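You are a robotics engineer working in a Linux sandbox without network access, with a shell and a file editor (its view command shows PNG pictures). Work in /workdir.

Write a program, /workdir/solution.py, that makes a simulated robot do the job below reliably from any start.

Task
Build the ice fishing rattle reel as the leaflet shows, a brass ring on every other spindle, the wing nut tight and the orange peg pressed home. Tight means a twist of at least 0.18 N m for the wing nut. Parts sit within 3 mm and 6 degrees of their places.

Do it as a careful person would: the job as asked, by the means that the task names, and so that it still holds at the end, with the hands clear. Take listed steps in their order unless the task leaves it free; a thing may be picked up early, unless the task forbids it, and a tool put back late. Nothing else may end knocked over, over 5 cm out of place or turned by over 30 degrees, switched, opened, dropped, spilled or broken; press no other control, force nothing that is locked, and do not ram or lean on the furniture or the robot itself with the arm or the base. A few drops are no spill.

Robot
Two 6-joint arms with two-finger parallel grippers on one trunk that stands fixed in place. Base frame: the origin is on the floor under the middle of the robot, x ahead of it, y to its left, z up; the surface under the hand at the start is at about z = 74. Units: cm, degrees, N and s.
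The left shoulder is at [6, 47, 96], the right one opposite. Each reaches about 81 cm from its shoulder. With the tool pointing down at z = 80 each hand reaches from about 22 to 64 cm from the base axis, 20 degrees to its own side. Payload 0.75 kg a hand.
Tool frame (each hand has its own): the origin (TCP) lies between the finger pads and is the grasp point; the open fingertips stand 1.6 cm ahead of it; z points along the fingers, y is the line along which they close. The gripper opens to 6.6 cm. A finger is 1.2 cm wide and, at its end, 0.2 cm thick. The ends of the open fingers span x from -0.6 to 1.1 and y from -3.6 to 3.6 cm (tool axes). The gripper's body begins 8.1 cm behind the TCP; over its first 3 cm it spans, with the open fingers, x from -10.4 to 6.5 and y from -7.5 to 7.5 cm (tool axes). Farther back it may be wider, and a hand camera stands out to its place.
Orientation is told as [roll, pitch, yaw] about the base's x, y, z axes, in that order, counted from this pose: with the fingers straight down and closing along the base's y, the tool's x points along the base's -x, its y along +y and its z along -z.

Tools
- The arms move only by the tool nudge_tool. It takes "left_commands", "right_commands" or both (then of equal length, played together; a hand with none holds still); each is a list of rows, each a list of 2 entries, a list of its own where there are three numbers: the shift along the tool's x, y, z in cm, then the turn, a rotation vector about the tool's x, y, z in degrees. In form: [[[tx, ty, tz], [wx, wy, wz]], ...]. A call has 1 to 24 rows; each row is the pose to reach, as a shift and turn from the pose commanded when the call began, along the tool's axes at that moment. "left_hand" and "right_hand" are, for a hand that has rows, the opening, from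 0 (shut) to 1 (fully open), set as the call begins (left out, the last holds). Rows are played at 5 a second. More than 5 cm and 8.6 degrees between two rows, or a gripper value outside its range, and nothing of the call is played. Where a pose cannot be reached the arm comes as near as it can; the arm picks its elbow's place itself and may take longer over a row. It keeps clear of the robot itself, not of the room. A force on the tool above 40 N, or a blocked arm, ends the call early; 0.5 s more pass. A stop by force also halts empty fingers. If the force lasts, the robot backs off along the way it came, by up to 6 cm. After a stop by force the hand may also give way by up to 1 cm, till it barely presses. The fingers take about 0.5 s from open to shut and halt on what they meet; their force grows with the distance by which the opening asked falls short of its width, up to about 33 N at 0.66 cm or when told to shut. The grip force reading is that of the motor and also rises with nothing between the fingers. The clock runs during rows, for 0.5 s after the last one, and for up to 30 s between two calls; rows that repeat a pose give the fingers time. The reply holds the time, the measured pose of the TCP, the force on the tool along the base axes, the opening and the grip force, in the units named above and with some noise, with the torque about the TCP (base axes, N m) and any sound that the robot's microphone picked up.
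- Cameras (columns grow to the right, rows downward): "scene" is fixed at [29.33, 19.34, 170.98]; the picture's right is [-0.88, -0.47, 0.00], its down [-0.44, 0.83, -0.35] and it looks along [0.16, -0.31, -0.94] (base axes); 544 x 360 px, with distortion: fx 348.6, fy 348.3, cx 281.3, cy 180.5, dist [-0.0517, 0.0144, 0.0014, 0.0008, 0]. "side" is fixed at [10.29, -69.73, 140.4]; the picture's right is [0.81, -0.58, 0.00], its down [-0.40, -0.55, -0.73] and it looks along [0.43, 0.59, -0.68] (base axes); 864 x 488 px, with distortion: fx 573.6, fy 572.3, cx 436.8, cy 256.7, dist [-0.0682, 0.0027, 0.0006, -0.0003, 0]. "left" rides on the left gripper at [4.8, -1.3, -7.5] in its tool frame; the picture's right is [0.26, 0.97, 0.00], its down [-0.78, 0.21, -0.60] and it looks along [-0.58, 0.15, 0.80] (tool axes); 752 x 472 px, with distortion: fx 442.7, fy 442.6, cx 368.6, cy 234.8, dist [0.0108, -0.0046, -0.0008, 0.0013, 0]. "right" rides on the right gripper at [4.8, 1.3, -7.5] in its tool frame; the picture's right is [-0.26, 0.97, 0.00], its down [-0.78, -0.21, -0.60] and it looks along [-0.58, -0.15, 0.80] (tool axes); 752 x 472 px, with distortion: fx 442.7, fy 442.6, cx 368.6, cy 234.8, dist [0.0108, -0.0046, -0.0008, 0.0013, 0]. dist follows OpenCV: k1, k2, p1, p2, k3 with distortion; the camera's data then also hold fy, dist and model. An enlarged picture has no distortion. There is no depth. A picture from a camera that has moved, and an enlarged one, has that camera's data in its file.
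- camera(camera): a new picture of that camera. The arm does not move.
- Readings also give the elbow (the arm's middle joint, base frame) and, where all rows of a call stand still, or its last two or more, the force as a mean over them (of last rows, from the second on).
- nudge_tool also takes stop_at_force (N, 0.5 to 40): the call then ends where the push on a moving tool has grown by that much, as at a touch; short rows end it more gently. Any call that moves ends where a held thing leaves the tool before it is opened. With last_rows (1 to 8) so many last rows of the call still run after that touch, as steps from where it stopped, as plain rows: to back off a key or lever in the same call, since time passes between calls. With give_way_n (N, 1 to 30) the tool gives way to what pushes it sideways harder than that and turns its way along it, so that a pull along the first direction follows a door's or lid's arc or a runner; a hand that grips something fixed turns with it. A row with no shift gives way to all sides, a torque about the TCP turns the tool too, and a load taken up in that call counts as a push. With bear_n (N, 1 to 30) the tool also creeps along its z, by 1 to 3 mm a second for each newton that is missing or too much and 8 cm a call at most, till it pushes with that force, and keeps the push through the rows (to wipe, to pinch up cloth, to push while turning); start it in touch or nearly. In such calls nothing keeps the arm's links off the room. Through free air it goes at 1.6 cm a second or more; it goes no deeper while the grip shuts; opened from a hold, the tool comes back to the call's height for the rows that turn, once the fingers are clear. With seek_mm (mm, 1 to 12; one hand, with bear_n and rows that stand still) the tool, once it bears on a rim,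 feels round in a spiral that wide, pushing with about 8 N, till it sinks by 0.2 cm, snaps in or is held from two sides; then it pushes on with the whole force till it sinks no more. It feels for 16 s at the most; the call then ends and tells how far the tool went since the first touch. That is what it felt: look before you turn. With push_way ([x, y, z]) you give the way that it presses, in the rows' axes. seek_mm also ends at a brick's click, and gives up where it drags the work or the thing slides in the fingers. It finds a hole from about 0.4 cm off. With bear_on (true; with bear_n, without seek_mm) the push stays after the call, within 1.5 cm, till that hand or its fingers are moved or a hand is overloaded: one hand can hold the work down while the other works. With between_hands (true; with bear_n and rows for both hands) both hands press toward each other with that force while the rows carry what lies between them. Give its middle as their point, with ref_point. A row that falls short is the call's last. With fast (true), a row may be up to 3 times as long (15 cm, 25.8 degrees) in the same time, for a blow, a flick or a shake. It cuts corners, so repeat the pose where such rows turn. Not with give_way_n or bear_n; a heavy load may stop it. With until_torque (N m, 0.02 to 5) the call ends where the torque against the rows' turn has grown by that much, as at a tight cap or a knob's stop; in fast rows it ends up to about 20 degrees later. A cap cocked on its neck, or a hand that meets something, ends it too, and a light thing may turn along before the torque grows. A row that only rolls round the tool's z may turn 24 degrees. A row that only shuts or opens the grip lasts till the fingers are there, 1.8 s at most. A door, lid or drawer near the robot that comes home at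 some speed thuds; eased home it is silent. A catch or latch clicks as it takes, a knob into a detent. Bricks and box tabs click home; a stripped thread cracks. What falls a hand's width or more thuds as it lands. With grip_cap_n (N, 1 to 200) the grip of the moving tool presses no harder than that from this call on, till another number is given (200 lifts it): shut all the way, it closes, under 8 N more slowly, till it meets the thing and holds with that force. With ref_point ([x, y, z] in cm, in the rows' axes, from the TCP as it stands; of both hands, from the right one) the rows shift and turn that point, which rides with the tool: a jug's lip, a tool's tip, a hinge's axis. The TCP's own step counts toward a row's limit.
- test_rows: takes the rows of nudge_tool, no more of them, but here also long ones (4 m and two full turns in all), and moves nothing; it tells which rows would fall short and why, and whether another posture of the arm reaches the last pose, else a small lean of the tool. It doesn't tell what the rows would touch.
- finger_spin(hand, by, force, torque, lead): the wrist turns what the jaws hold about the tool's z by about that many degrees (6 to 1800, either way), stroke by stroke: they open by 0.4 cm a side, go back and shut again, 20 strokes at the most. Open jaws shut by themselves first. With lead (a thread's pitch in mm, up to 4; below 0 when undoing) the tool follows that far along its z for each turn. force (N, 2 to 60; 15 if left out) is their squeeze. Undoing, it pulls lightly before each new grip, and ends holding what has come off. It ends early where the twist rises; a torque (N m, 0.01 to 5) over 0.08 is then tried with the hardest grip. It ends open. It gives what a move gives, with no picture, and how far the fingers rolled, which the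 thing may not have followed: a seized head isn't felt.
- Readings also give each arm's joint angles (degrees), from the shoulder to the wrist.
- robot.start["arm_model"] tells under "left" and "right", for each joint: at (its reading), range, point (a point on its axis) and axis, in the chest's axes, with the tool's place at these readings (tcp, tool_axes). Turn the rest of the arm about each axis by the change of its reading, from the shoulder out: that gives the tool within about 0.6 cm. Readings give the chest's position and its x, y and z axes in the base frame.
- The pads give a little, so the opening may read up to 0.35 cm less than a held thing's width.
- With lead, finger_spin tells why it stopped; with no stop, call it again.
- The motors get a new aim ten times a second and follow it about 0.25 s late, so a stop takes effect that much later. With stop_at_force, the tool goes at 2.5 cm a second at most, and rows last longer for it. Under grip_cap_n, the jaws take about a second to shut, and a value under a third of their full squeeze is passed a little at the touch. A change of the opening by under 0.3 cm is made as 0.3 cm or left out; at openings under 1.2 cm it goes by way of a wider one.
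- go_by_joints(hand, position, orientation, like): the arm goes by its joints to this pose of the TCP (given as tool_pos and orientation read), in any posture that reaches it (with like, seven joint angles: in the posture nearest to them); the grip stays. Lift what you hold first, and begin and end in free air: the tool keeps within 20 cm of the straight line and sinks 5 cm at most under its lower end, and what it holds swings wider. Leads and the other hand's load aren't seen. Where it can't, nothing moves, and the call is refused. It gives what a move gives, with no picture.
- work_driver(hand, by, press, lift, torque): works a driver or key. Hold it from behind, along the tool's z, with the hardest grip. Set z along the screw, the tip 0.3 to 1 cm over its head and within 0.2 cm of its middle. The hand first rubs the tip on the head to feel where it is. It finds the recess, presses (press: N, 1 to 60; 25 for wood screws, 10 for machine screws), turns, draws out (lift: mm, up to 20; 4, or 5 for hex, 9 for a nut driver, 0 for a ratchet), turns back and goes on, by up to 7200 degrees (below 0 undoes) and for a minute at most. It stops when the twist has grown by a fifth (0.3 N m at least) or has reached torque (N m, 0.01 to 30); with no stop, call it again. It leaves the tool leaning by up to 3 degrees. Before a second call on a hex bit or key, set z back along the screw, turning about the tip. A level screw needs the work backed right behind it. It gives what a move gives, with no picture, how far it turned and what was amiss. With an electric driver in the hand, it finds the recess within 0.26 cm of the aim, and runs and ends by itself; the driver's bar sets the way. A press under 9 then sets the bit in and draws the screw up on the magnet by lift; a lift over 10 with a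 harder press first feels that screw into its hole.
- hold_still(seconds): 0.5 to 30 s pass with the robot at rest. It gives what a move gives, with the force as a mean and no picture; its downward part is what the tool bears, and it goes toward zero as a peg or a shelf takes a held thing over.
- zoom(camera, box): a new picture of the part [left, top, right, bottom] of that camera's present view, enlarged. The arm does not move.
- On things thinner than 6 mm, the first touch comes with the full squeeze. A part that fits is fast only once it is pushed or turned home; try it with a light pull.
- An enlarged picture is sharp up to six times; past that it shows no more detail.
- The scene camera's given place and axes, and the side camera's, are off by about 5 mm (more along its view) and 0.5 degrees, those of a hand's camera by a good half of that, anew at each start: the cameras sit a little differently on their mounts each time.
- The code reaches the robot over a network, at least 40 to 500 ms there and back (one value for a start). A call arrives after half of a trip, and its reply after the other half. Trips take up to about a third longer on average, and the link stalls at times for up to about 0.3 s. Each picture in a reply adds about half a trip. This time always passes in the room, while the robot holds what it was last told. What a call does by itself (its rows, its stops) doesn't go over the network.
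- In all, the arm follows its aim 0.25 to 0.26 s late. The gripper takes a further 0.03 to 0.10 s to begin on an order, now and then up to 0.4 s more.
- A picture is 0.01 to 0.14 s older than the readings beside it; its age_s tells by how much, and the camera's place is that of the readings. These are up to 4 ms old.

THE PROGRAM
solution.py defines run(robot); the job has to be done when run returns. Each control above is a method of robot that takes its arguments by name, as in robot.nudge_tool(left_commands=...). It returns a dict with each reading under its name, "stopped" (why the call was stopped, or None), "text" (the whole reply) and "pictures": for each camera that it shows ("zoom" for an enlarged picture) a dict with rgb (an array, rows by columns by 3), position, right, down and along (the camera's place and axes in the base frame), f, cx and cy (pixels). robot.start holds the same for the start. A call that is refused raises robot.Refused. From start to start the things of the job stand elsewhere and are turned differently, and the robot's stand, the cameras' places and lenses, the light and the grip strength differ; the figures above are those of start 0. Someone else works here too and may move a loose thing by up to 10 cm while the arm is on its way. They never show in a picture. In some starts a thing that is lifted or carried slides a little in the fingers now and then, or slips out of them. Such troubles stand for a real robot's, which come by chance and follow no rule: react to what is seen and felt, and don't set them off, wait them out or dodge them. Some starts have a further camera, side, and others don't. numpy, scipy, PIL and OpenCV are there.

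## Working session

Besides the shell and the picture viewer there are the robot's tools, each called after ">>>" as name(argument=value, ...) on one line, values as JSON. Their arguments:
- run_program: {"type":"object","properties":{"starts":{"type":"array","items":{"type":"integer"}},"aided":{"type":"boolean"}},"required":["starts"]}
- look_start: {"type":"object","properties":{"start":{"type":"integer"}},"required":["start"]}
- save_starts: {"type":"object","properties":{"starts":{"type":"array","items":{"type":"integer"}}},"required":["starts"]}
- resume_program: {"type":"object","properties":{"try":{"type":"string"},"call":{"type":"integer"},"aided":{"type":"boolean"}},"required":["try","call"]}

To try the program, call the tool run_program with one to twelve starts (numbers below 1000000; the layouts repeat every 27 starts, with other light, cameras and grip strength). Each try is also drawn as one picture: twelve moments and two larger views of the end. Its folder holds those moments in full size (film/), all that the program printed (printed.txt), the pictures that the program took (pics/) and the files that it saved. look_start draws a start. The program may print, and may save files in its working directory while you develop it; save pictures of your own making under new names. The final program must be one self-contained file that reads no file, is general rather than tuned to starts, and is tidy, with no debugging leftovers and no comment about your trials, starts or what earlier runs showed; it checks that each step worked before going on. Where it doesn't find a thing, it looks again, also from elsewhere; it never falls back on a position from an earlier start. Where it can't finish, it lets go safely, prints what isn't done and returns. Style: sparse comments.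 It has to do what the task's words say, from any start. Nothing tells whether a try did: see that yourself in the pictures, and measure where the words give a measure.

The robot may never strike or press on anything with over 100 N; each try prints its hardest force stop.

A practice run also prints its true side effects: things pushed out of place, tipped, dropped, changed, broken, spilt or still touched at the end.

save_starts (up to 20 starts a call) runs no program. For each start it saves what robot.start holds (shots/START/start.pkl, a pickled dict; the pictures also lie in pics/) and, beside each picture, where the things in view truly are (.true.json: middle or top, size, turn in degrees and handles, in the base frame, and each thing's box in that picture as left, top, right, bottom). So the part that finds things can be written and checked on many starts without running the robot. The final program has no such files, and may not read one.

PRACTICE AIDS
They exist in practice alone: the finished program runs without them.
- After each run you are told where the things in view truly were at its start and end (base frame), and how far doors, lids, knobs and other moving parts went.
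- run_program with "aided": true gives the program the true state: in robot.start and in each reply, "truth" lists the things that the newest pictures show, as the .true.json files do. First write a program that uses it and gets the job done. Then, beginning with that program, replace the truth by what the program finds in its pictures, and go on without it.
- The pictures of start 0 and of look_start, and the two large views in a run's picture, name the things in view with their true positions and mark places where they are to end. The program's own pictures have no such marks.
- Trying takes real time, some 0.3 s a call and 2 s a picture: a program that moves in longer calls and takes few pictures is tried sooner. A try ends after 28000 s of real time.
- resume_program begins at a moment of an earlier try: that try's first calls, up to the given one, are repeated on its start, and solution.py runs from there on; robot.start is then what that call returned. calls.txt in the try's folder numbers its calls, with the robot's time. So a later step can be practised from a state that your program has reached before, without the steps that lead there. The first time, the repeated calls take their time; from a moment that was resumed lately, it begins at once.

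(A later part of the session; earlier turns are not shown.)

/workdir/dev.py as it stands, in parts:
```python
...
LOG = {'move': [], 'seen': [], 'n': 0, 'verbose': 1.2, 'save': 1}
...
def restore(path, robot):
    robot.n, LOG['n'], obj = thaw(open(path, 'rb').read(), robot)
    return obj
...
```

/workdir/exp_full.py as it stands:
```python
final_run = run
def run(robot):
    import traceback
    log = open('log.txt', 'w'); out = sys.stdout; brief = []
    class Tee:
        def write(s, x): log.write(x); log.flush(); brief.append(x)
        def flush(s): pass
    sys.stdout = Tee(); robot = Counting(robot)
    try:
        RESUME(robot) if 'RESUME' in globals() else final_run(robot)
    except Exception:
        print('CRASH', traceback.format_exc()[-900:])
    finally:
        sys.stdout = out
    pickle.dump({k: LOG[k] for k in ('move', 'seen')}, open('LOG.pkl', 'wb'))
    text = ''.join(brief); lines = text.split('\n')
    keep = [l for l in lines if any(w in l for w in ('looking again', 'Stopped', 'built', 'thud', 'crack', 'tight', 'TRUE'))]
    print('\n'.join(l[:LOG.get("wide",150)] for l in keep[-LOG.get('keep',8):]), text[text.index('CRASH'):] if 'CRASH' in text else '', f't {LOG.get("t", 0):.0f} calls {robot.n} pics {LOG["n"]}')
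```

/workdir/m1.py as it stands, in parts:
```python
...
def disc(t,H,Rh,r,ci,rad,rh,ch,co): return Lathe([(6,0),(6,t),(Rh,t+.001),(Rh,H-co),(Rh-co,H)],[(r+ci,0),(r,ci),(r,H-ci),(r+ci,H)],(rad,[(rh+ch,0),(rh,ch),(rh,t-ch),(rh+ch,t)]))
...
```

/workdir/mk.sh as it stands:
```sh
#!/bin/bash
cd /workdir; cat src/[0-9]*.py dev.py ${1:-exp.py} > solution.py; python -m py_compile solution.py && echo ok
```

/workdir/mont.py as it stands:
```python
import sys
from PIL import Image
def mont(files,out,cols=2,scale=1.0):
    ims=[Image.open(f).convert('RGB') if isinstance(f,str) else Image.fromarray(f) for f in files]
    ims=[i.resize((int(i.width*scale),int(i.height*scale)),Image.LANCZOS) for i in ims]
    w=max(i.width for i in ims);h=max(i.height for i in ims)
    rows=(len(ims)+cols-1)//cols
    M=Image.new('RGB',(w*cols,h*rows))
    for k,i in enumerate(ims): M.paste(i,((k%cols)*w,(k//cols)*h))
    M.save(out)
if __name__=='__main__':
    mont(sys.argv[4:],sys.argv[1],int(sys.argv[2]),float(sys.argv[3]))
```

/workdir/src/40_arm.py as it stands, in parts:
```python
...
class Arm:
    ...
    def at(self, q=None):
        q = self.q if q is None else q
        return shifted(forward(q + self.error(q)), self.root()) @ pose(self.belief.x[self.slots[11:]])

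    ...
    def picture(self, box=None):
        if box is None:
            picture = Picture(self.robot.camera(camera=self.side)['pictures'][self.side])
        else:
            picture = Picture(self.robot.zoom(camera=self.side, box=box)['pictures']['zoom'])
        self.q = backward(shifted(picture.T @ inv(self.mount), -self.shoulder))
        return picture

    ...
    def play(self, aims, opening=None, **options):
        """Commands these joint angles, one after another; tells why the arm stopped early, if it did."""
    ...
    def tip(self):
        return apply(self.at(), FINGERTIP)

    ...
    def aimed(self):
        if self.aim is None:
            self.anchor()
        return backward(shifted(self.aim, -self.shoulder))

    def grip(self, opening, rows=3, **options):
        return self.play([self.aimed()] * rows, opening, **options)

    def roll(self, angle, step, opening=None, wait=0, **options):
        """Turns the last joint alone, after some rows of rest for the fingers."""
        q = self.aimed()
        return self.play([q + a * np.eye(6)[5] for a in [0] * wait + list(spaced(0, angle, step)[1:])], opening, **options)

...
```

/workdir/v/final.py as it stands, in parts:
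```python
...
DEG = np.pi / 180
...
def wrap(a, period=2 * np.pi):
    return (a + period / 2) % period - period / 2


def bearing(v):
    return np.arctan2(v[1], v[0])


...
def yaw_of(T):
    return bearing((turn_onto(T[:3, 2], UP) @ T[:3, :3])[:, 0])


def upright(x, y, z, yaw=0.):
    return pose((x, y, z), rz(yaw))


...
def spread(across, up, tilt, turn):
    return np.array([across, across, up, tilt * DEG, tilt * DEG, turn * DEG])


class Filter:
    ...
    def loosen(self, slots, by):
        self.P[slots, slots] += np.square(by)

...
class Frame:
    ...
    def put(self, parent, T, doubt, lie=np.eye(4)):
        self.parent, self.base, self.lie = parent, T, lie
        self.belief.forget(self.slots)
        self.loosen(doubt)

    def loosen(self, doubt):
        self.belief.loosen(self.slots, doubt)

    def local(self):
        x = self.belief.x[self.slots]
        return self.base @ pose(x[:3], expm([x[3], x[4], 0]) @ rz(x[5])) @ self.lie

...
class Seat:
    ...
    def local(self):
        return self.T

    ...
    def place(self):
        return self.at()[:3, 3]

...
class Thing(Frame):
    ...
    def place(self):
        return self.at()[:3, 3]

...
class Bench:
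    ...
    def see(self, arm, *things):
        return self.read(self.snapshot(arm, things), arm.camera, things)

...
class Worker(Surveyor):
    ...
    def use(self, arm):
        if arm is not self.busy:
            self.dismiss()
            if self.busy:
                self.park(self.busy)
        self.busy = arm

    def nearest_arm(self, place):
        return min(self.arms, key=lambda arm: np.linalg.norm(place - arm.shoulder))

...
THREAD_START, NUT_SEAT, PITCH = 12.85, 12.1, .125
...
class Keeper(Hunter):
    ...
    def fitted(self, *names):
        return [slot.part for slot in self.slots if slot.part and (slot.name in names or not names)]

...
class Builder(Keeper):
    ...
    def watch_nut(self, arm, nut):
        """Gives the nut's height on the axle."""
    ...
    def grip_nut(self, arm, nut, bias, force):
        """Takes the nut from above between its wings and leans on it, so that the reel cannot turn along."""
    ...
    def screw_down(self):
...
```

```bash
cd /workdir; cat src/50_bench.py src/70_moves.py
```

```text
# ---------------------------------------------------------------- the bench and what is on it

class Bench:
    def __init__(self, robot):
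        self.robot, self.belief = robot, Filter()
        self.arms, self.things = [], []
        self.arms += [Arm(robot, side, self.belief, self.arms) for side in ('left', 'right')]

    def add(self, name):
        self.things.append(Thing(self.belief, KINDS[name]))
        return self.things[-1]

    def cover(self, camera, but=None):
        """All that may hide a thing from a camera, in that camera's frame."""
        solids = [(t.shape, t.at()) for t in self.things if t is not but]
        solids += [(shape, arm.at() @ T) for arm in self.arms for shape, T in jaws(arm.width)]
        solids += [(shape, arm.at()) for arm in self.arms if arm.slots[0] not in camera.chain() for shape in HOUSING]
        back = inv(camera.at())
        return Group((PLATFORM, back), *[(shape, back @ T) for shape, T in solids])

    def find_fingers(self, arm, picture):
        """The fingers in the picture tell how the camera sits on the hand."""
        tips = Thing(self.belief, Kind('fingers', Group(*jaws(arm.width, [FINGER]))), arm)
        return sight(picture, arm.camera, tips, Group(*[(s, inv(arm.camera.local()) @ T)
                                                       for s, T in jaws(arm.width, [KNUCKLE])]), .3)

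    def snapshot(self, arm, things):
        """A picture of the hand's camera, enlarged as far as these things are sure to stay in it."""
        spots = []
        for thing in things:
            T, _, S = self.belief.predict(arm.camera, thing)
            P = apply(T, thing.shape.skin)
            swing = min(3 * np.sqrt(S[5, 5]), 1) * np.linalg.norm(thing.shape.skin[:, :2], axis=1, keepdims=True)
            room = (3 * np.sqrt(np.linalg.eigvalsh(S[:3, :3])[1]) + swing + .4) * arm.first.f[0] / P[:, 2:].clip(4)
            spots += [arm.first.pixel(P) - room, arm.first.pixel(P) + room]
        size = arm.first.size
        low, high = np.vstack(spots).min(0).clip(0, size), np.vstack(spots).max(0).clip(0, size)
        half = size * max(((high - low) / size).max(), .25) / 2
        if half[0] > .42 * size[0]:
            return arm.picture()
        middle = np.clip((low + high) / 2, half, size - half)
        return arm.picture([int(v) for v in np.r_[middle - half, middle + half]])

    def see(self, arm, *things):
        return self.read(self.snapshot(arm, things), arm.camera, things)

    def shown(self, picture, camera, thing):
        """How much of a thing's outline is in sight; from 1 on it is enough to go by."""
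        T = inv(camera.at()) @ thing.at()
        eye = inv(T)[:3, 3]
        full = (~thing.shape.hides(thing.shape.edges(eye)[0], eye)).sum()
        return len(picture.outline(thing.shape, T, self.cover(camera, thing))[0]) / np.clip(.2 * full, 20, 45)

    def twist(self, thing, doubt):
        """A thing may have turned under the parts that sit on it."""
        way = np.zeros(len(self.belief.x))
        way[[t.slots[5] for t in self.things if t.parent is thing]] = -doubt
        way[thing.slots[5]] = doubt
        self.belief.P += np.outer(way, way)

    def find(self, picture, camera, thing, movable):
        """Looks for a thing where it should be and, if it fits poorly there, where these things may have taken it."""
        cover, before = self.cover(camera, thing), self.belief.P.copy()
        result = match(picture, camera, thing, thing.shape, cover)
        if result[0] < .66 and movable is not None:
            for host in movable:
                host.loosen(host.slack())
            if thing.shape is BASE:
                self.twist(thing, 15 * DEG)
            if sight(picture, camera, thing, cover, max(result[0] + .08, .55)):
                return True
            self.belief.P = before
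        return sight(picture, camera, thing, cover, result=result)

    def read(self, picture, camera, things):
        """Finds these things in a picture, the one that shows most first; tells which were found."""
        found, pinned, shown = {}, [], {t: self.shown(picture, camera, t) for t in things}
        for thing in sorted(things, key=lambda t: shown[t] * len(t.shape.skin) ** .5, reverse=True):
            movable = [host for host in thing.hosts()[:1 if thing.name == 'spindle' else None] if host not in pinned]
            found[thing] = shown[thing] > 1 and self.find(picture, camera, thing, movable if shown[thing] > 1.5 else None)
            pinned += thing.hosts() * bool(found[thing])
        return [found[t] for t in things]


def viewpoint(target, azimuth, tilt, distance, angle=23 * DEG):
    """The tool's pose at which its camera has the target at this distance, just beyond the fingertips."""
    R = facing(azimuth, tilt)
    return pose(target - R @ [4.8 - distance * np.sin(angle), 0, distance * np.cos(angle) - 7.5], R)


# ---------------------------------------------------------------- picking and placing

class Worker(Surveyor):
    def __init__(self, robot):
        super().__init__(robot)
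        self.busy = self.helper = None
        self.tried = []
        self.far_camera = Frame(self.belief, None, np.eye(4), np.zeros(6))

    def dislike(self, thing, arm, hold):
        """A cost for taking a thing much as it was taken before."""
        R = (thing.at() @ hold.T)[:3, :3]
        return sum(1.2 for t, a, old in self.tried if t is thing and a is arm and np.linalg.norm(logm(old.T @ R)) < .3)

    def travel(self, arm, goal, opening=None):
        if opening and opening > arm.width + .5 and arm.tip()[2] < FLOOR - 1:
            arm.glide(aloft(arm.at()), 2.5)
        here = arm.at()
        if np.linalg.norm((here - goal)[:2, 3]) < 1 and np.abs(arm.joints(goal) - arm.q).max() < 30 * DEG:
            return arm.glide(goal, 2.5, opening=opening)
        hang = max(arm.hang(here), arm.hang(goal))
        for rise in (0, 5, 10):
            up, above = (aloft(T, hang) for T in (here, goal))
            start, end = (arm.joints(T) for T in (up, above))
            swing = arm.arc(start, end, FLOOR + hang + rise)
            if not self.leaflet or min(clearance(self.leaflet.at(), arm.at(q), FULL_OPENING) for q in swing) > 1:
                break
        self.belief.loosen(arm.slots, arm.DOUBT * .04)
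        arm.follow(arm.line(here, up, 2.5) + swing + arm.line(above, goal, 2.5), opening)

    def park(self, arm):
        self.travel(arm, pose([26, 52 * arm.sign, 102], facing(20 * DEG * arm.sign, 0)))

    def dismiss(self):
        if self.helper:
            self.park(self.helper)
        self.helper = None

    def use(self, arm):
        if arm is not self.busy:
            self.dismiss()
            if self.busy:
                self.park(self.busy)
        self.busy = arm

    def nearest_arm(self, place):
        return min(self.arms, key=lambda arm: np.linalg.norm(place - arm.shoulder))

    def face(self, arm, target, distance, turn, tilt, thing=None):
        """Points the hand's camera at a place, from where the thing shows well; tells whether there is such a view."""
        self.use(arm)
        around, radial, q = Obstacles(self, target), bearing(target - arm.shoulder), arm.q
        views = [(viewpoint(target, radial + turn + a, t, distance), .5 * a * a + 3 * (t - tilt) ** 2)
                 for a in np.arange(-4, 5) * 20 * DEG for t in TILTS]
        views = sorted(((cost + strain(arm, T, aloft(T)), k, T) for k, (T, cost) in enumerate(views)))
        best = np.inf, None
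        for cost, _, T in views:
            if cost >= best[0]:
                break
            cost += around.cost(T, FULL_OPENING)
            if cost < best[0]:
                arm.q = arm.joints(T)
                hidden = over(3, self.shown(arm.first, arm.camera, thing)) if thing else 0
                best = min(best, (cost + hidden, T), key=lambda view: view[0])
        arm.q = q
        if best[0] < np.inf:
            self.travel(arm, best[1], opening=FULL_OPENING)
        return best[0] < np.inf

    def inspect(self, arm, target, distance, things, turn=0., tilt=15 * DEG):
        """Looks at these things from where the first of them shows well."""
        return self.see(arm, *things) if self.face(arm, target, distance, turn, tilt, things[0]) else [False] * len(things)

    def verify(self, thing):
        """Takes a close look at where a thing is thought to be."""
        middle, distance = apply(thing.at(), thing.shape.skin.mean(0)), 28 if thing in self.holders else 22
        return any(self.inspect(self.nearest_arm(middle), middle, distance, thing.hosts()[:2], turn)[0] for turn in (.7, -.7))

    def post(self, place):
        """The idle arm goes to where its camera looks across at this place."""
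        arm = self.helper = next(a for a in self.arms if a is not self.busy)
        way, distance = bearing(place - arm.shoulder), np.linalg.norm((place - arm.shoulder)[:2])
        radius = np.clip(distance - 28, 25, 36)
        tilt = np.arctan2(distance - radius + 8, 103 - place[2]) - 33 * DEG
        self.travel(arm, pose(arm.shoulder + radius * heading(way) + 2 * UP, facing(way, tilt)), opening=FULL_OPENING)

    def watch_from_afar(self, things):
        """The idle arm sees how these things stand to each other."""
        if not self.helper:
            self.post(np.mean([t.place() for t in things], axis=0))
        self.far_camera.put(self.helper.camera, np.eye(4), spread(.15, .15, .3, .3))
        return self.read(self.snapshot(self.helper, things), self.far_camera, things)

    def pick(self, thing, way, lift=1.6):
        arm, hold = way.arm, way.hold
        wide, bias = min(hold.width + hold.room, FULL_OPENING), np.zeros(3)
        self.use(arm)
        self.tried.append((thing, arm, (thing.at() @ hold.T)[:3, :3]))
        view = backed(thing.at() @ hold.T, stand_off(thing))
        self.travel(arm, view, opening=FULL_OPENING if thing.name in ('disc', 'reel arm') else wide)
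        if not self.see(arm, thing)[0]:
            self.dismiss()
            if not self.inspect(arm, thing.place(), 22, thing.hosts()[:2], tilt=0)[0]:
                raise Trouble(f'the {thing.name} is not where it was', thing)
            self.travel(arm, backed(thing.at() @ hold.T, stand_off(thing)), opening=wide)
        for _ in range(3):
            T = shifted(thing.at() @ hold.T, bias - hold.sink * UP)
            near = backed(T, 2)
            stopped = arm.follow(arm.line(arm.at(), near, 1.5) + arm.line(near, T, .5), opening=wide, free=False)
            miss = arm.tip() - apply(thing.at() @ hold.T, FINGERTIP)
            miss[2] += np.clip(-miss[2], 0, hold.sink)
            TRACE('note', '  land', miss, level=1 if np.linalg.norm(miss) > .25 else 1.2)
            if stopped or np.linalg.norm(miss) < .25 and miss[2] < (.08 if hold.sink else .25):
                break
            bias -= .5 * miss.clip(-.4, .4) * (miss[2] < .4)
        if stopped or np.linalg.norm(miss) > .6:
            raise Trouble(f'the fingers did not get to the {thing.name}')
        held = inv(arm.at()) @ thing.at()
        arm.grip(0)
        TRACE('note', '  gripped', thing.name, arm.width, offset(inv(hold.T), held)[:3], level=1.2)
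        if abs(arm.width - hold.width + .15) > .4:
            raise Trouble(f'the fingers did not close on the {thing.name}', thing)
        held[1, 3] -= apply(held @ hold.T, FINGERTIP)[1]
        on_reel = self.base in thing.hosts()[1:]
        thing.put(arm, held, spread(.15, .12, 3, 3 if thing.period else 0))
        arm.load = thing
        arm.glide(shifted(arm.at(), lift * UP), .5, free=False)
        if on_reel:
            self.jostle()

    def look_in_hand(self, arm, marks=()):
        """Finds the held part anew, and with it what it is to go on; tells which of them were found."""
        part = arm.load
        part.loosen(spread(.15, .15, 2.5, 1.5 if part.period else 0))
        found = self.see(arm, part, *marks)
        return [found[0] or self.see(arm, part)[0], *found[1:]]

    def lower(self, arm, seat, height, step, bias=0., **options):
        """Brings the held part to a height over its seat; gives where its foot then is, from that point."""
        goal = seat.at() @ at_height(height)
        arm.glide(shifted(goal, bias) @ inv(arm.load.local()), step, **options)
        miss = arm.load.place() - goal[:3, 3]
        TRACE('note', f'  lower {height:.2f}', miss, level=1.2)
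        return miss

    def hover(self, arm, seat, entry, marks, twice=False):
        """Brings the held part over its seat, and sees how the two stand to each other."""
        part = arm.load
        self.travel(arm, seat.at() @ at_height(entry + 2.2) @ inv(part.local()))
        held, *found = self.look_in_hand(arm, marks)
        if not held:
            raise Trouble(f'the {part.name} is not held as it was', part)
        TRACE('note', '  doubt', part.name, round(self.belief.doubt(seat, part), 3), found, level=1)
        seen = any(f and seat.parent in mark.hosts() for f, mark in zip(found, marks))
        if twice or not seen or self.belief.doubt(seat, part) > .1:
            if not seen:
                self.jostle()
            found = self.watch_from_afar([part, *marks])[1:]
            if not (seen or any(f and seat.parent in mark.hosts() for f, mark in zip(found, marks))):
                raise Trouble(f'the {seat.parent.name} is not where it was', seat.parent)
            TRACE('note', '  doubt far', round(self.belief.doubt(seat, part), 3), level=1)

    def line_up(self, arm, seat, height):
        """Stops with the held part just over its seat; gives the aim's correction with which that came right."""
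        bias = np.zeros(3)
        for _ in range(4):
            miss = self.lower(arm, seat, height, .5, bias)
            bias -= .4 * miss * [1, 1, 0]
            if np.linalg.norm(miss[:2]) < .17:
                break
            self.lower(arm, seat, height + 1.2, .6, free=False)
        return bias

    def enter(self, arm, seat, entry, depth, marks):
        """Starts the held part into or onto its seat; pressing down pushes outward, so it aims a little inward."""
        part, inward = arm.load, -heading(bearing(seat.place() - arm.shoulder))
        limit = depth - (.25 if part.name == 'peg' else .42)
        for attempt in range(4):
            self.hover(arm, seat, entry, marks, part.name == 'disc' or attempt > 0)
            bias = self.line_up(arm, seat, entry + .5) + .08 * inward
            short = self.lower(arm, seat, entry - depth, .3, bias, free=False)[2]
            TRACE('note', '  enter', part.name, attempt, round(short, 2), level=1)
            if short < limit or self.feel(arm, seat, entry - depth, bias, inward, limit):
                return
            self.lower(arm, seat, entry + 1.6, .6, free=False)
        raise Trouble(f'the {part.name} did not go on', part)

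    def feel(self, arm, seat, height, bias, inward, limit):
        """Slides the part round on what it bears on; tells whether it sank to within the limit of this height."""
        part = arm.load
        here = start = shifted(seat.at() @ at_height(height), bias) @ inv(part.local())
        self.jostle()
        for angle in np.arange(5) * np.pi / 2:
            goal = shifted(start, .3 * inward + .6 * rz(angle) @ inward)
            arm.follow(arm.line(here, goal, .25), free=False)
            here, T = goal, inv(seat.at()) @ part.at()
            TRACE('note', '    feel', T[:3, 3] - height * UP, level=1)
            if T[2, 3] < height + limit:
                self.belief.update(seat, part, pose(T[2, 3] * UP, T[:3, :3]), np.diag([300., 300, 0, 0, 0, 0]))
                self.lower(arm, seat, height, .3, free=False)
                return True
        return False

    def jostle(self):
        """Whatever touches the reel may shift it and turn its cage."""
        self.base.loosen(spread(.15, 0, 0, 1))
        if self.cage:
            self.cage.loosen(spread(0, 0, .1, 2))

    def release(self, arm, parent, T, doubt, lie=STANDING):
        part, arm.load = arm.load, None
        part.put(parent, T, doubt, lie)
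        arm.grip(min(arm.width + 1.05, FULL_OPENING), rows=2)

    def set_down(self, arm, goal, lie):
        """Lays the held part on the bench."""
        part = arm.load
        self.dismiss()
        self.travel(arm, goal @ at_height(2.5) @ lie @ inv(part.local()))
        self.look_in_hand(arm)
        arm.glide(goal @ at_height(-.05) @ lie @ inv(part.local()), .5, free=False)
        T = part.at() @ inv(lie)
        self.release(arm, None, upright(*T[:2, 3], TABLE, yaw_of(T)), spread(.4, .02, .1, 5), lie)
        arm.glide(shifted(arm.at(), 2.5 * UP), .8, free=False)

    def shift(self, part, site, outlook=lambda double: 0, limit=np.inf):
        """Moves a part to a free place, if that and outlook, the cost of using it there, stay under the limit."""
        lies = part.kind.lies[:1 + (part.lying() or isinstance(part.parent, Arm))]
        ways = [(lie, turn, 2 * np.pi) for lie in lies if lie is not STANDING for turn in (90, -90, 55, -55, 125, -125)]
        ways += [(lie, 0, 0) for lie in lies if lie is STANDING]
        best, double = (np.inf, None, None, None), copy.copy(part)
        for (cost, _, spot), (lie, turn, period) in itertools.product(spots(self, part, site), ways):
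            double.parent, double.base, double.lie = None, spot @ pose(R=rz(turn * DEG)), lie
            cost += 5 * (lie is not lies[0])
            later = outlook(double) if cost + 2 < best[0] else np.inf
            if later < limit:
                way = plan(self, part, Target(double.base, lie, period))
                if way.cost + later < limit and cost + way.cost + 2 * later < best[0]:
                    best = cost + way.cost + 2 * later, way, double.base @ pose(R=rz(way.turn)), lie
                    TRACE('keep')
        _, way, goal, lie = best
        if way:
            TRACE('kept')
            TRACE('note', 'SHIFT', LOG['plan'], 'to', goal[:2, 3], 'standing' if lie is STANDING else 'lying')
            if not way.arm.load:
                self.pick(part, way)
            self.set_down(way.arm, goal, lie)
        return bool(way)

    def put_aside(self, arm):
        """Lays the held part on the bench, if need be just as it hangs."""
        part, T = arm.load, arm.at()
        if part is not self.base:
            if self.shift(part, self.base.at()):
                return
            spot = next(spot for _, bring, spot in spots(self, part, self.base.at()) if bring is arm)[:3, 3]
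            T = pose(spot + 10 * UP, facing(bearing(spot - arm.shoulder), 0))
            self.travel(arm, T)
        lowest = apply(T @ part.local(), part.shape.skin)[:, 2].min()
        arm.glide(shifted(T, (TABLE + .1 - lowest) * UP), .5, free=False)
        self.release(arm, None, part.at(), np.zeros(6))
        part.lose()

    def let_go(self):
        arm = self.busy
        if arm and arm.load:
            self.put_aside(arm)
        elif arm:
            arm.grip(min(arm.width + 1.5, FULL_OPENING))

    def carry_reel(self, site, way):
        """Carries the reel arm by its axle, just clear of what it passes over."""
        arm, base = way.arm, self.base
        self.pick(base, way)
        swing = arm.arc(arm.q, arm.joints(site @ at_height(1.6) @ inv(base.local())), 0)
        swept = cKDTree(np.vstack([apply(arm.at(q) @ base.local(), BOARD.skin)[:, :2] for q in swing]))
        passed = np.vstack([apply(t.at(), t.shape.skin) for t in self.things if base not in t.hosts()])
        lift = np.r_[passed[swept.query(passed[:, :2])[0] < 1.5, 2] - TABLE, 0].max() + 4
        start = arm.at()
        arm.glide(shifted(start, (lift - 1.6) * UP), .8)
        base.loosen(spread(.3, .3, 8, 3))
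        level = self.see(arm, base)[0] and lean(base.at()) < 11 * DEG
        TRACE('note', '  reel lifted: lean', round(lean(base.at()) / DEG, 1), level)
        if not level and sum(t is base for t, _, _ in self.tried) < 4:
            arm.glide(shifted(start, -1.6 * UP), .5, free=False)
            self.release(arm, None, upright(*base.place()[:2], TABLE, yaw_of(base.at())), spread(.8, .02, .1, 8))
            raise Trouble('the reel arm does not hang level', base)
        for _ in range(2):
            goal = site @ at_height(lift) @ inv(base.local())
            if np.abs(offset(arm.at(), goal)[3:]).max() > 6 * DEG or np.linalg.norm((arm.at() - goal)[:3, 3]) > 1:
                if strain(arm, goal) < np.inf:
                    arm.follow(arm.arc(arm.q, arm.joints(goal), arm.tip()[2] - .5))
                    base.loosen(spread(.3, .3, 4, 25))
                    self.see(arm, base)
            TRACE('note', '  reel in hand: lift', round(lift, 1), 'lean', round(lean(base.at()) / DEG, 1), base.place(), round(yaw_of(base.at()) / DEG))
        arm.glide(upright(*site[:3, 3], yaw_of(base.at())) @ inv(base.local()), .5, free=False)
        self.release(arm, None, upright(*base.place()[:2], TABLE, yaw_of(base.at())), spread(.5, .02, .1, 20))
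        arm.glide(shifted(arm.at(), 3 * UP), .8, free=False)
```

```bash
cd /workdir; cat exp_full.py > exp_t.py; cat >> exp_t.py <<'E'
def RESUME(robot):
    b=restore('/workdir/runs/056_start340/ck_310.pkl',robot); LOG['keep']=3
    def tighten(arm):
        twists=[0.]*7; q0=arm.q[5]
        while arm.q[5] < 140*DEG and len(twists)<44:
            if arm.roll((6 if twists[-1] < .25 else 4) * DEG, 2 * DEG): return False
            r=arm.reply; s=arm.side
            twists.append(r[s+'_ft_torque'][2])
            print('  T %.1f lag %.2f'%((arm.q[5]-q0)/DEG,(arm.aimed()[5]-arm.q[5])/DEG),r[s+'_ft_torque'],r[s+'_wrist_force'],r[s+'_width'],r[s+'_gripper_force'],arm.tip())
            if len(twists)%4==0 or twists[-1]>.3:
                q=arm.q; im=arm.picture([int(v) for v in (230,140,580,360)]).rgb; cv2.imwrite(f'tw{robot.n}.jpg',im[...,::-1])
            if twists[-1] > .46 or min(twists[-2:]) > .36 or min(twists[-7:]) > .28:
                print('tight',twists[7:]); return True
        return False
    b.tighten=tighten
    b.screw_down()
E
./mk.sh exp_t.py
```

```text
ok
```

>>> resume_program(try="056_start340", call=310)

```text
start 340: the program ran to its end; ended at 730 s after 2 calls; force stops 0; side effects: none; picture: runs/057_start340/film.png
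truly, at the start (base frame, cm): reel arm middle [46.9, -5.9, 80.5], turned 93.0 degrees; nylon spacer middle [26.7, 14.8, 74.6], turned -154.0 degrees; reel disc middle [41.7, 20.9, 75.2], turned -7.0 degrees; reel disc middle [59.6, 15.2, 75.2], turned 94.0 degrees; hub sleeve middle [26.0, 3.6, 75.6], turned -144.0 degrees; cage spindle middle [41.9, -23.4, 78.5], turned -68.0 degrees; cage spindle middle [45.9, -21.7, 78.5], turned -68.0 degrees; cage spindle middle [43.3, -27.1, 78.5], turned -68.0 degrees; cage spindle middle [47.4, -25.5, 78.5], turned -68.0 degrees; cage spindle middle [44.8, -30.8, 78.5], turned -68.0 degrees; cage spindle middle [48.9, -29.2, 78.5], turned -68.0 degrees; rattle ring middle [63.0, 3.9, 74.6], turned 72.0 degrees; rattle ring middle [61.0, -18.3, 74.6], turned -69.0 degrees; rattle ring middle [58.1, -12.0, 74.6], turned 49.0 degrees; drag washer middle [33.3, -18.3, 76.2], turned -103.0 degrees; steel collar middle [32.3, -22.7, 76.2], turned -103.0 degrees
truly, at the end (base frame, cm): reel arm middle [42.4, -5.2, 80.5], turned 97.0 degrees; nylon spacer middle [43.2, -11.1, 76.6], turned -58.0 degrees; reel disc middle [43.1, -11.1, 84.0], turned 77.0 degrees; reel disc middle [43.1, -11.1, 78.4], turned 77.0 degrees; hub sleeve middle [43.1, -11.1, 81.2], turned 112.0 degrees; cage spindle middle [46.3, -14.0, 80.5], turned -117.0 degrees; cage spindle middle [38.9, -12.3, 80.5], turned -71.0 degrees; cage spindle middle [44.1, -6.8, 80.5], turned -10.0 degrees; cage spindle middle [42.2, -15.3, 80.5], turned -57.0 degrees; cage spindle middle [47.4, -9.8, 80.5], turned -74.0 degrees; cage spindle middle [39.9, -8.1, 80.5], turned -88.0 degrees; rattle ring middle [42.2, -15.3, 78.8], turned -76.0 degrees; rattle ring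 middle [39.9, -8.0, 78.8], turned -129.0 degrees; rattle ring middle [47.4, -9.9, 78.8], turned 20.0 degrees; drag washer middle [43.1, -11.0, 85.4], turned -152.0 degrees; steel collar middle [43.2, -11.0, 85.8], turned -138.0 degrees
AttributeError: Can't get local object 'RESUME.<locals>.tighten' CRASH  if not any(all(self.inspect(arm, nut.place(), 18, [nut, disc], turn)) for turn in (0, .9)):
                   ~~~~~~~~~~~~^^^^^^^^^^^^^^^^^^^^^^^^^^^^^^^^^^^^^^^^^
  File "solution.py", line 1536, in inspect
    return self.see(arm, *things) if self.face(arm, target, distance, turn, tilt, things[0]) else [False] * len(things)
           ~~~~~~~~^^^^^^^^^^^^^^
  File "solution.py", line 951, in see
    return self.read(self.snapshot(arm, things), arm.camera, things)
           ~~~~~~~~~^^^^^^^^^^^^^^^^^^^^^^^^^^^^^^^^^^^^^^^^^^^^^^^^
  File "solution.py", line 2597, in read_and_keep
    data = freeze((self, picture, camera, things)) if LOG['save'] else None
           ~~~~~~^^^^^^^^^^^^^^^^^^^^^^^^^^^^^^^^^
  File "solution.py", line 2572, in freeze
    f = io.BytesIO(); P(f).dump(obj)
                      ~~~~~~~~~^^^^^
AttributeError: Can't get local object 'RESUME.<locals>.tighten'

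 t 730 calls 312 pics 64
```

```bash
cd /workdir; sed -i 's/    def tighten(arm):/    def tighten(self,arm):/; s/    b.tighten=tighten/    Builder.tighten=tighten/' exp_t.py; ./mk.sh exp_t.py
```

```text
ok
```

>>> resume_program(try="056_start340", call=310)

```text
start 340: the program ran to its end; ended at 969 s after 138 calls; force stops 0; side effects: none; picture: runs/058_start340/film.png
truly, at the start (base frame, cm): reel arm middle [46.9, -5.9, 80.5], turned 93.0 degrees; nylon spacer middle [26.7, 14.8, 74.6], turned -154.0 degrees; reel disc middle [41.7, 20.9, 75.2], turned -7.0 degrees; reel disc middle [59.6, 15.2, 75.2], turned 94.0 degrees; hub sleeve middle [26.0, 3.6, 75.6], turned -144.0 degrees; cage spindle middle [41.9, -23.4, 78.5], turned -68.0 degrees; cage spindle middle [45.9, -21.7, 78.5], turned -68.0 degrees; cage spindle middle [43.3, -27.1, 78.5], turned -68.0 degrees; cage spindle middle [47.4, -25.5, 78.5], turned -68.0 degrees; cage spindle middle [44.8, -30.8, 78.5], turned -68.0 degrees; cage spindle middle [48.9, -29.2, 78.5], turned -68.0 degrees; rattle ring middle [63.0, 3.9, 74.6], turned 72.0 degrees; rattle ring middle [61.0, -18.3, 74.6], turned -69.0 degrees; rattle ring middle [58.1, -12.0, 74.6], turned 49.0 degrees; drag washer middle [33.3, -18.3, 76.2], turned -103.0 degrees; steel collar middle [32.3, -22.7, 76.2], turned -103.0 degrees
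truly, at the end (base frame, cm): reel arm middle [43.4, -4.8, 80.5], turned 84.0 degrees; reel disc middle [42.8, -10.7, 83.9], turned 63.0 degrees; reel disc middle [42.8, -10.7, 78.4], turned 63.0 degrees; cage spindle middle [45.2, -14.4, 80.5], turned -130.0 degrees; cage spindle middle [38.4, -10.8, 80.5], turned -84.0 degrees; cage spindle middle [44.8, -6.7, 80.5], turned -24.0 degrees; cage spindle middle [40.8, -14.6, 80.5], turned -72.0 degrees; cage spindle middle [47.2, -10.5, 80.5], turned -86.0 degrees; cage spindle middle [40.4, -6.9, 80.5], turned -106.0 degrees; rattle ring middle [40.5, -6.9, 78.8], turned -143.0 degrees; rattle ring middle [47.2, -10.5, 78.8], turned 6.0 degrees; drag washer middle [42.8, -10.6, 85.3], turned -169.0 degrees; steel collar middle [42.8, -10.7, 85.8], turned -155.0 degrees; wing nut middle [42.8, -10.6, 87.1], turned -61.0 degrees; line guide peg middle [42.5, -37.4, 74.8], turned -128.0 degrees; leaflet middle [78.0, 1.5, 87.3], turned -88.0 degrees
tight [0.12, 0.08, 0.18, 0.22, 0.17, 0.16, 0.37, 0.54]  t 969 calls 448 pics 74
```

```bash
cd /workdir; grep -v land runs/058_start340/log.txt | tail -52 | cut -c1-170; ls runs/058_start340/tw*; python mont.py v/a.jpg 4 .5 $(ls runs/058_start340/tw*.jpg | head -12)
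```

```text
  stroke 11 180 1.54 0.12 False
  nut at [ 0.    0.01 12.16] base [ 43.1  -11.23]
  stroke 12 54 1.56 -0.15 True
  nut at [ 0.    0.01 12.13] base [ 43.16 -11.19]
  T 5.0 lag 0.94 [-0.12, 0.01, 0.13] [1.4, 0.4, 18.9] 1.59 33.0 [ 43.1  -11.4   86.24]
  T 10.8 lag 1.17 [-0.11, 0.06, 0.08] [0.7, 0.9, 18.8] 1.59 33.2 [ 43.06 -11.43  86.16]
  T 16.4 lag 1.55 [-0.07, -0.05, 0.17] [-1.0, 0.2, 18.0] 1.59 32.9 [ 43.03 -11.44  86.12]
  T 22.1 lag 1.82 [-0.07, -0.01, 0.19] [0.3, -0.5, 18.8] 1.61 32.9 [ 43.01 -11.43  86.11]
  T 28.7 lag 1.30 [0.05, 0.03, 0.22] [-0.7, -0.9, 17.4] 1.61 32.8 [ 43.01 -11.4   86.13]
  T 34.0 lag 1.95 [-0.03, -0.06, 0.28] [-0.3, -1.3, 18.7] 1.61 32.6 [ 43.01 -11.37  86.12]
  T 38.1 lag 1.86 [-0.11, 0.07, 0.24] [0.7, -0.3, 20.5] 1.61 32.9 [ 43.01 -11.37  86.1 ]
  T 44.7 lag 1.25 [-0.16, 0.13, 0.21] [1.2, -0.3, 21.2] 1.63 32.4 [ 43.   -11.35  86.07]
  T 51.0 lag 1.01 [-0.03, -0.03, 0.1] [0.7, -0.8, 19.2] 1.63 32.7 [ 42.99 -11.34  86.07]
  T 56.8 lag 1.13 [0.0, 0.01, 0.14] [0.7, -0.5, 18.9] 1.66 32.9 [ 42.97 -11.32  86.06]
  T 62.6 lag 1.33 [0.02, -0.05, 0.15] [1.3, -0.8, 20.2] 1.66 33.1 [ 43.   -11.31  86.01]
  T 68.9 lag 1.10 [0.03, -0.03, 0.16] [1.5, -0.3, 19.5] 1.66 32.9 [ 43.   -11.3   86.01]
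  T 74.5 lag 1.41 [0.1, -0.05, 0.11] [0.5, -1.4, 17.4] 1.66 32.7 [ 43.   -11.28  86.01]
  T 81.0 lag 0.93 [0.25, -0.01, 0.13] [-1.0, -0.9, 17.5] 1.66 32.6 [ 43.   -11.25  86.01]
  T 87.0 lag 1.00 [-0.12, 0.1, 0.14] [1.2, 0.5, 20.9] 1.66 33.1 [ 42.98 -11.24  86.02]
  T 92.5 lag 1.49 [0.11, 0.08, 0.14] [0.7, -1.7, 20.6] 1.66 33.1 [ 43.   -11.21  86.01]
  T 98.3 lag 1.62 [0.12, 0.04, 0.19] [-0.2, -0.9, 21.4] 1.66 33.3 [ 43.  -11.2  86. ]
  T 104.7 lag 1.31 [0.18, -0.02, 0.17] [-0.6, -2.4, 20.0] 1.66 32.5 [ 43.02 -11.18  86.  ]
  T 110.6 lag 1.38 [0.19, -0.1, 0.17] [-1.5, -3.3, 19.9] 1.66 32.3 [ 43.04 -11.19  85.98]
  T 116.4 lag 1.55 [0.14, -0.06, 0.18] [-1.4, -4.2, 22.1] 1.66 33.0 [ 43.06 -11.17  85.98]
  T 122.5 lag 1.43 [0.11, -0.09, 0.2] [-0.9, -2.7, 20.1] 1.66 33.2 [ 43.07 -11.17  85.98]
  T 128.3 lag 1.69 [0.07, -0.08, 0.19] [-2.7, -4.2, 19.5] 1.63 33.1 [ 43.04 -11.09  86.  ]
  T 134.3 lag 1.66 [0.14, -0.09, 0.2] [-2.9, -4.0, 20.6] 1.63 33.0 [ 43.05 -11.07  86.  ]
  T 140.3 lag 1.65 [0.18, -0.14, 0.21] [-4.3, -5.5, 20.0] 1.63 32.5 [ 43.07 -11.05  86.  ]
  T 146.3 lag 1.65 [0.16, -0.17, 0.21] [-2.7, -4.2, 20.6] 1.63 33.4 [ 43.11 -11.05  85.99]
  T 152.4 lag 1.55 [0.16, -0.19, 0.26] [-3.8, -5.2, 18.7] 1.63 33.9 [ 43.12 -11.04  85.99]
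  T 156.2 lag 1.73 [0.21, -0.17, 0.24] [-3.0, -4.0, 18.5] 1.63 33.2 [ 43.12 -11.03  86.  ]
  T 162.0 lag 1.92 [0.17, -0.15, 0.27] [-3.1, -4.5, 19.9] 1.63 33.5 [ 43.15 -11.03  86.  ]
  T 165.9 lag 2.01 [0.12, -0.15, 0.26] [-3.2, -4.1, 21.5] 1.63 33.2 [ 43.17 -11.03  86.  ]
  T 169.4 lag 2.60 [0.14, -0.23, 0.29] [-3.6, -6.2, 19.2] 1.63 32.7 [ 43.18 -11.04  86.  ]
  T 174.0 lag 1.99 [0.18, -0.38, 0.25] [-3.6, -4.0, 18.0] 1.66 32.5 [ 43.07 -10.89  86.  ]
  T 177.9 lag 2.10 [0.15, -0.38, 0.34] [-2.7, -3.2, 18.1] 1.66 32.8 [ 42.96 -10.72  86.  ]
  T 181.8 lag 2.15 [-0.02, -0.36, 0.33] [-3.0, -2.5, 19.5] 1.66 33.0 [ 42.84 -10.57  85.99]
  stroke 13 182 1.66 0.08 True
  nut at [-0.    0.01 12.14] base [ 42.73 -10.58]
  T 5.2 lag 0.68 [-0.09, 0.01, 0.12] [1.8, 0.6, 20.3] 1.56 33.0 [ 42.81 -10.89  86.34]
  T 11.3 lag 0.56 [-0.15, 0.02, 0.08] [1.0, 0.7, 22.1] 1.56 32.9 [ 42.8  -10.89  86.27]
  T 16.6 lag 1.35 [-0.05, 0.06, 0.18] [1.4, 1.2, 20.6] 1.56 32.8 [ 42.78 -10.9   86.23]
  T 22.3 lag 1.64 [-0.1, 0.0, 0.22] [2.2, 0.9, 20.8] 1.59 33.0 [ 42.75 -10.89  86.19]
  T 28.7 lag 1.20 [0.02, -0.01, 0.17] [2.4, 2.1, 18.1] 1.61 32.9 [ 42.72 -10.9   86.15]
  T 34.4 lag 1.53 [0.11, -0.18, 0.16] [3.5, 2.4, 16.6] 1.61 32.9 [ 42.69 -10.9   86.1 ]
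  T 38.9 lag 2.99 [-0.12, 0.11, 0.37] [3.8, 2.8, 19.0] 1.63 32.9 [ 42.69 -10.88  86.09]
  T 41.8 lag 4.11 [-0.07, 0.42, 0.54] [4.6, 1.8, 20.4] 1.66 33.0 [ 42.76 -10.99  86.1 ]
tight [0.12, 0.08, 0.18, 0.22, 0.17, 0.16, 0.37, 0.54]
  stroke 14 42 1.66 0.36 True
  nut at [-0.  -0.  12.1] base [ 42.75 -10.76]
  tail 84.0 0.31
  tail 84.2 0.24
runs/058_start340/tw379.jpg
runs/058_start340/tw384.jpg
runs/058_start340/tw389.jpg
runs/058_start340/tw394.jpg
runs/058_start340/tw399.jpg
runs/058_start340/tw404.jpg
runs/058_start340/tw409.jpg
runs/058_start340/tw414.jpg
runs/058_start340/tw418.jpg
runs/058_start340/tw420.jpg
runs/058_start340/tw428.jpg
runs/058_start340/tw433.jpg
runs/058_start340/tw436.jpg
runs/058_start340/tw438.jpg
```

View /workdir/v/a.jpg

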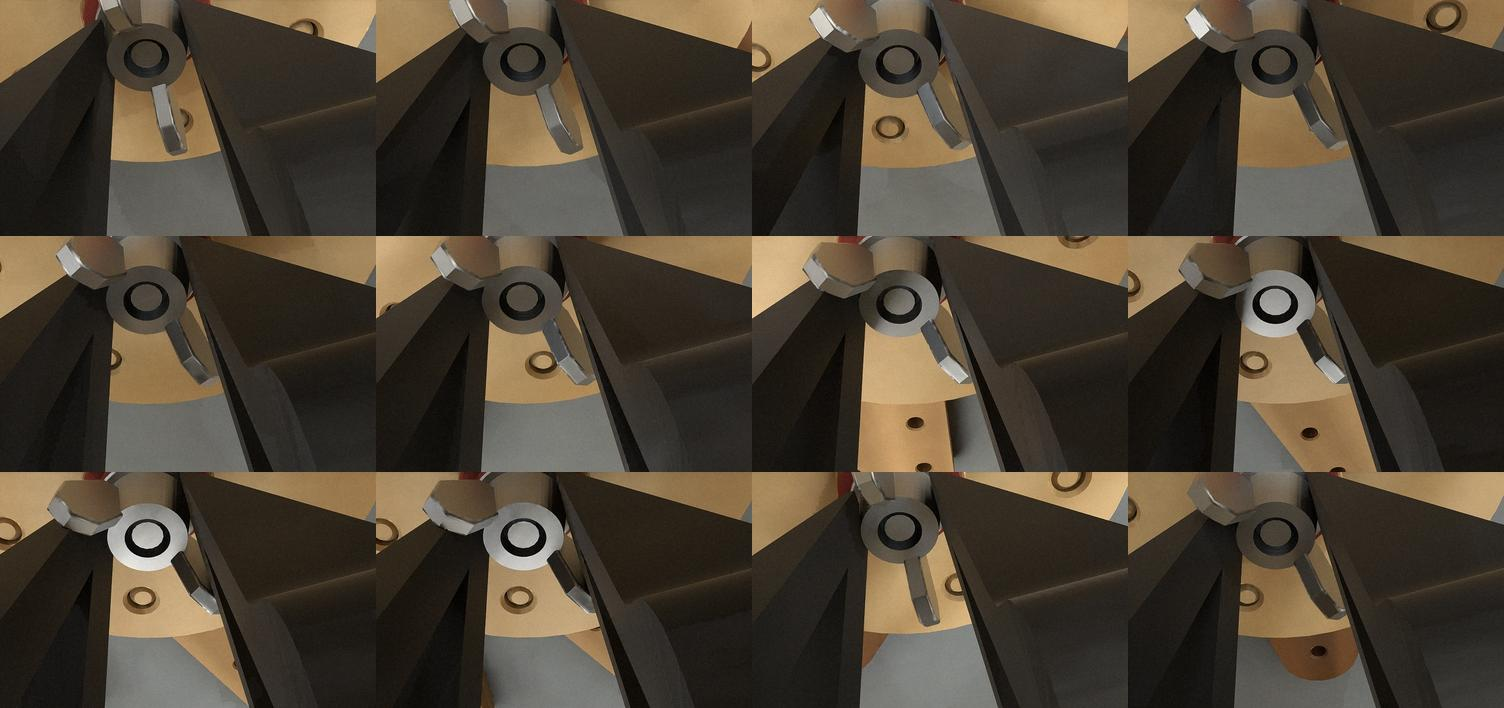

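```bash
cd /workdir; grep "screw_down" runs/056_start345/log.txt; grep -E "stroke 1[0-9]|nut at" runs/056_start345/log.txt | tail -8; cat exp_full.py > exp_t.py; cat >> exp_t.py <<'E'
def RESUME(robot):
    b=restore('/workdir/runs/056_start%d/ck_%d.pkl'%CASE,robot); LOG['keep']=1; LOG['save']=0; LOG['verbose']=0
    self=b
    nut = self.fitted('wing nut')[0]; disc=self.fitted('disc')[-1]
    arm, bias = self.nearest_arm(nut.place()), np.zeros(3)
    self.use(arm); fine=False; total=0; high=0
    for stroke in range(20):
        if stroke%3==0 or stroke>8:
            h=self.watch_nut(arm,nut); fine=fine or h<12.2; print('H',stroke,round(h,3))
        push,start=self.grip_nut(arm,nut,bias,13 if fine else 8),arm.q[5]
        if not fine:
            if arm.roll(100*DEG-start,12*DEG,until_torque=.14): print('stopped early'); fine=True
            turn=arm.q[5]-start
            nut.put(self.base, upright(0,0,nut.local()[2,3]-PITCH*turn/(2*np.pi),yaw_of(nut.local())-turn),spread(.02,.1,1,6))
        else:
            last=None
            while arm.q[5]<135*DEG and high<2:
                q5=arm.q[5]
                if last is not None: arm.roll((12 if tw<.16 else 6 if tw<.3 else 4)*DEG,2*DEG)
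                r=arm.reply; s=arm.side; tw=r[s+'_ft_torque'][2]
                nut.put(self.base,upright(0,0,nut.local()[2,3],yaw_of(nut.local())-.6*(arm.q[5]-q5)),spread(.02,.05,.5,5))
                self.base.loosen(spread(.1,0,0,0)); self.cage.loosen(spread(0,0,0,2))
                ok=self.see(arm,nut,disc)
                now=np.array([bearing(arm.at()[:3,0]),yaw_of(nut.at()),yaw_of(disc.at())])
                if last is None: first=now; acc=np.zeros(3)
                else: acc+=wrap(now-last,np.pi/3)
                last=now
                print('T hand %.0f nut %.0f cage %.1f'%tuple(-acc/DEG),'wing %.0f'%(wrap(now[1]-now[0],np.pi)/DEG),'M',tw,'F',r[s+'_wrist_force'],'w',r[s+'_width'],'z %.2f'%arm.tip()[2],'h %.3f'%nut.local()[2,3],int(ok[0]),int(ok[1]))
                high+=tw>.6
            arm.roll(-2*DEG,2*DEG)
        if arm.aim is not None: arm.play([arm.aimed()-push/2,arm.aimed()-push])
        arm.grip(5.6,rows=2)
        if high>=2: break
    print('H',self.watch_nut(arm,nut))
E
n=$(grep screw_down runs/056_start345/log.txt | awk '{print $3}'); echo "CASE=(345,$n)" >> exp_t.py; ./mk.sh exp_t.py; echo $n
```

```text
== call 318 t 846 pic 67 screw_down
  nut at [-0.   -0.   12.38] base [37.68  2.38]
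  stroke 10 180 1.54 0.03 False
  stroke 11 180 1.54 0.0 False
  nut at [ 0.02  0.03 12.19] base [37.93  2.17]
  stroke 12 117 1.55 -0.12 True
  nut at [ 0.01  0.01 12.2 ] base [38.21  2.13]
  stroke 13 79 1.54 0.22 True
  nut at [ 0.02  0.02 12.12] base [38.13  2.14]
ok
318
```

>>> resume_program(try="056_start345", call=318)

```text
start 345: the program ran to its end; ended at 1139 s after 173 calls; force stops 0; side effects: none; picture: runs/059_start345/film.png
truly, at the start (base frame, cm): reel arm middle [41.2, 2.9, 80.5], turned -174.0 degrees; nylon spacer middle [28.7, -13.1, 74.6], turned -30.0 degrees; reel disc middle [38.9, 17.8, 75.2], turned -89.0 degrees; reel disc middle [53.7, 23.1, 75.2], turned 99.0 degrees; hub sleeve middle [25.0, 3.2, 75.6], turned -147.0 degrees; cage spindle middle [42.1, -19.7, 78.5], turned -99.0 degrees; cage spindle middle [46.4, -20.4, 78.5], turned -99.0 degrees; cage spindle middle [41.5, -23.6, 78.5], turned -99.0 degrees; cage spindle middle [45.8, -24.3, 78.5], turned -99.0 degrees; cage spindle middle [40.8, -27.6, 78.5], turned -99.0 degrees; cage spindle middle [45.2, -28.3, 78.5], turned -99.0 degrees; rattle ring middle [28.2, -17.9, 74.6], turned -6.0 degrees; rattle ring middle [44.3, -12.8, 74.6], turned -154.0 degrees; rattle ring middle [25.6, -45.4, 74.6], turned -120.0 degrees; drag washer middle [23.1, -22.6, 76.2], turned -91.0 degrees; steel collar middle [23.0, -27.1, 76.2], turned -91.0 degrees
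truly, at the end (base frame, cm): reel arm middle [36.7, -2.3, 80.5], turned -110.0 degrees; nylon spacer middle [38.7, 3.2, 76.6], turned -73.0 degrees; reel disc middle [38.7, 3.2, 78.4], turned -118.0 degrees; reel disc middle [38.7, 3.2, 83.9], turned 61.0 degrees; hub sleeve middle [38.7, 3.2, 81.1], turned 170.0 degrees; cage spindle middle [41.0, -0.6, 80.5], turned -106.0 degrees; cage spindle middle [36.6, -0.7, 80.5], turned -107.0 degrees; cage spindle middle [43.1, 3.3, 80.5], turned -177.0 degrees; cage spindle middle [34.3, 3.0, 80.5], turned -86.0 degrees; cage spindle middle [40.8, 7.0, 80.5], turned -118.0 degrees; cage spindle middle [36.4, 6.9, 80.5], turned -166.0 degrees; rattle ring middle [43.2, 3.3, 78.8], turned -64.0 degrees; rattle ring middle [36.5, 6.9, 78.8], turned 116.0 degrees; rattle ring middle [36.7, -0.8, 78.8], turned 151.0 degrees; drag washer middle [38.7, 3.2, 85.3], turned 114.0 degrees; steel collar middle [38.7, 3.2, 85.8], turned 112.0 degrees
  t 1139 calls 491 pics 122
```

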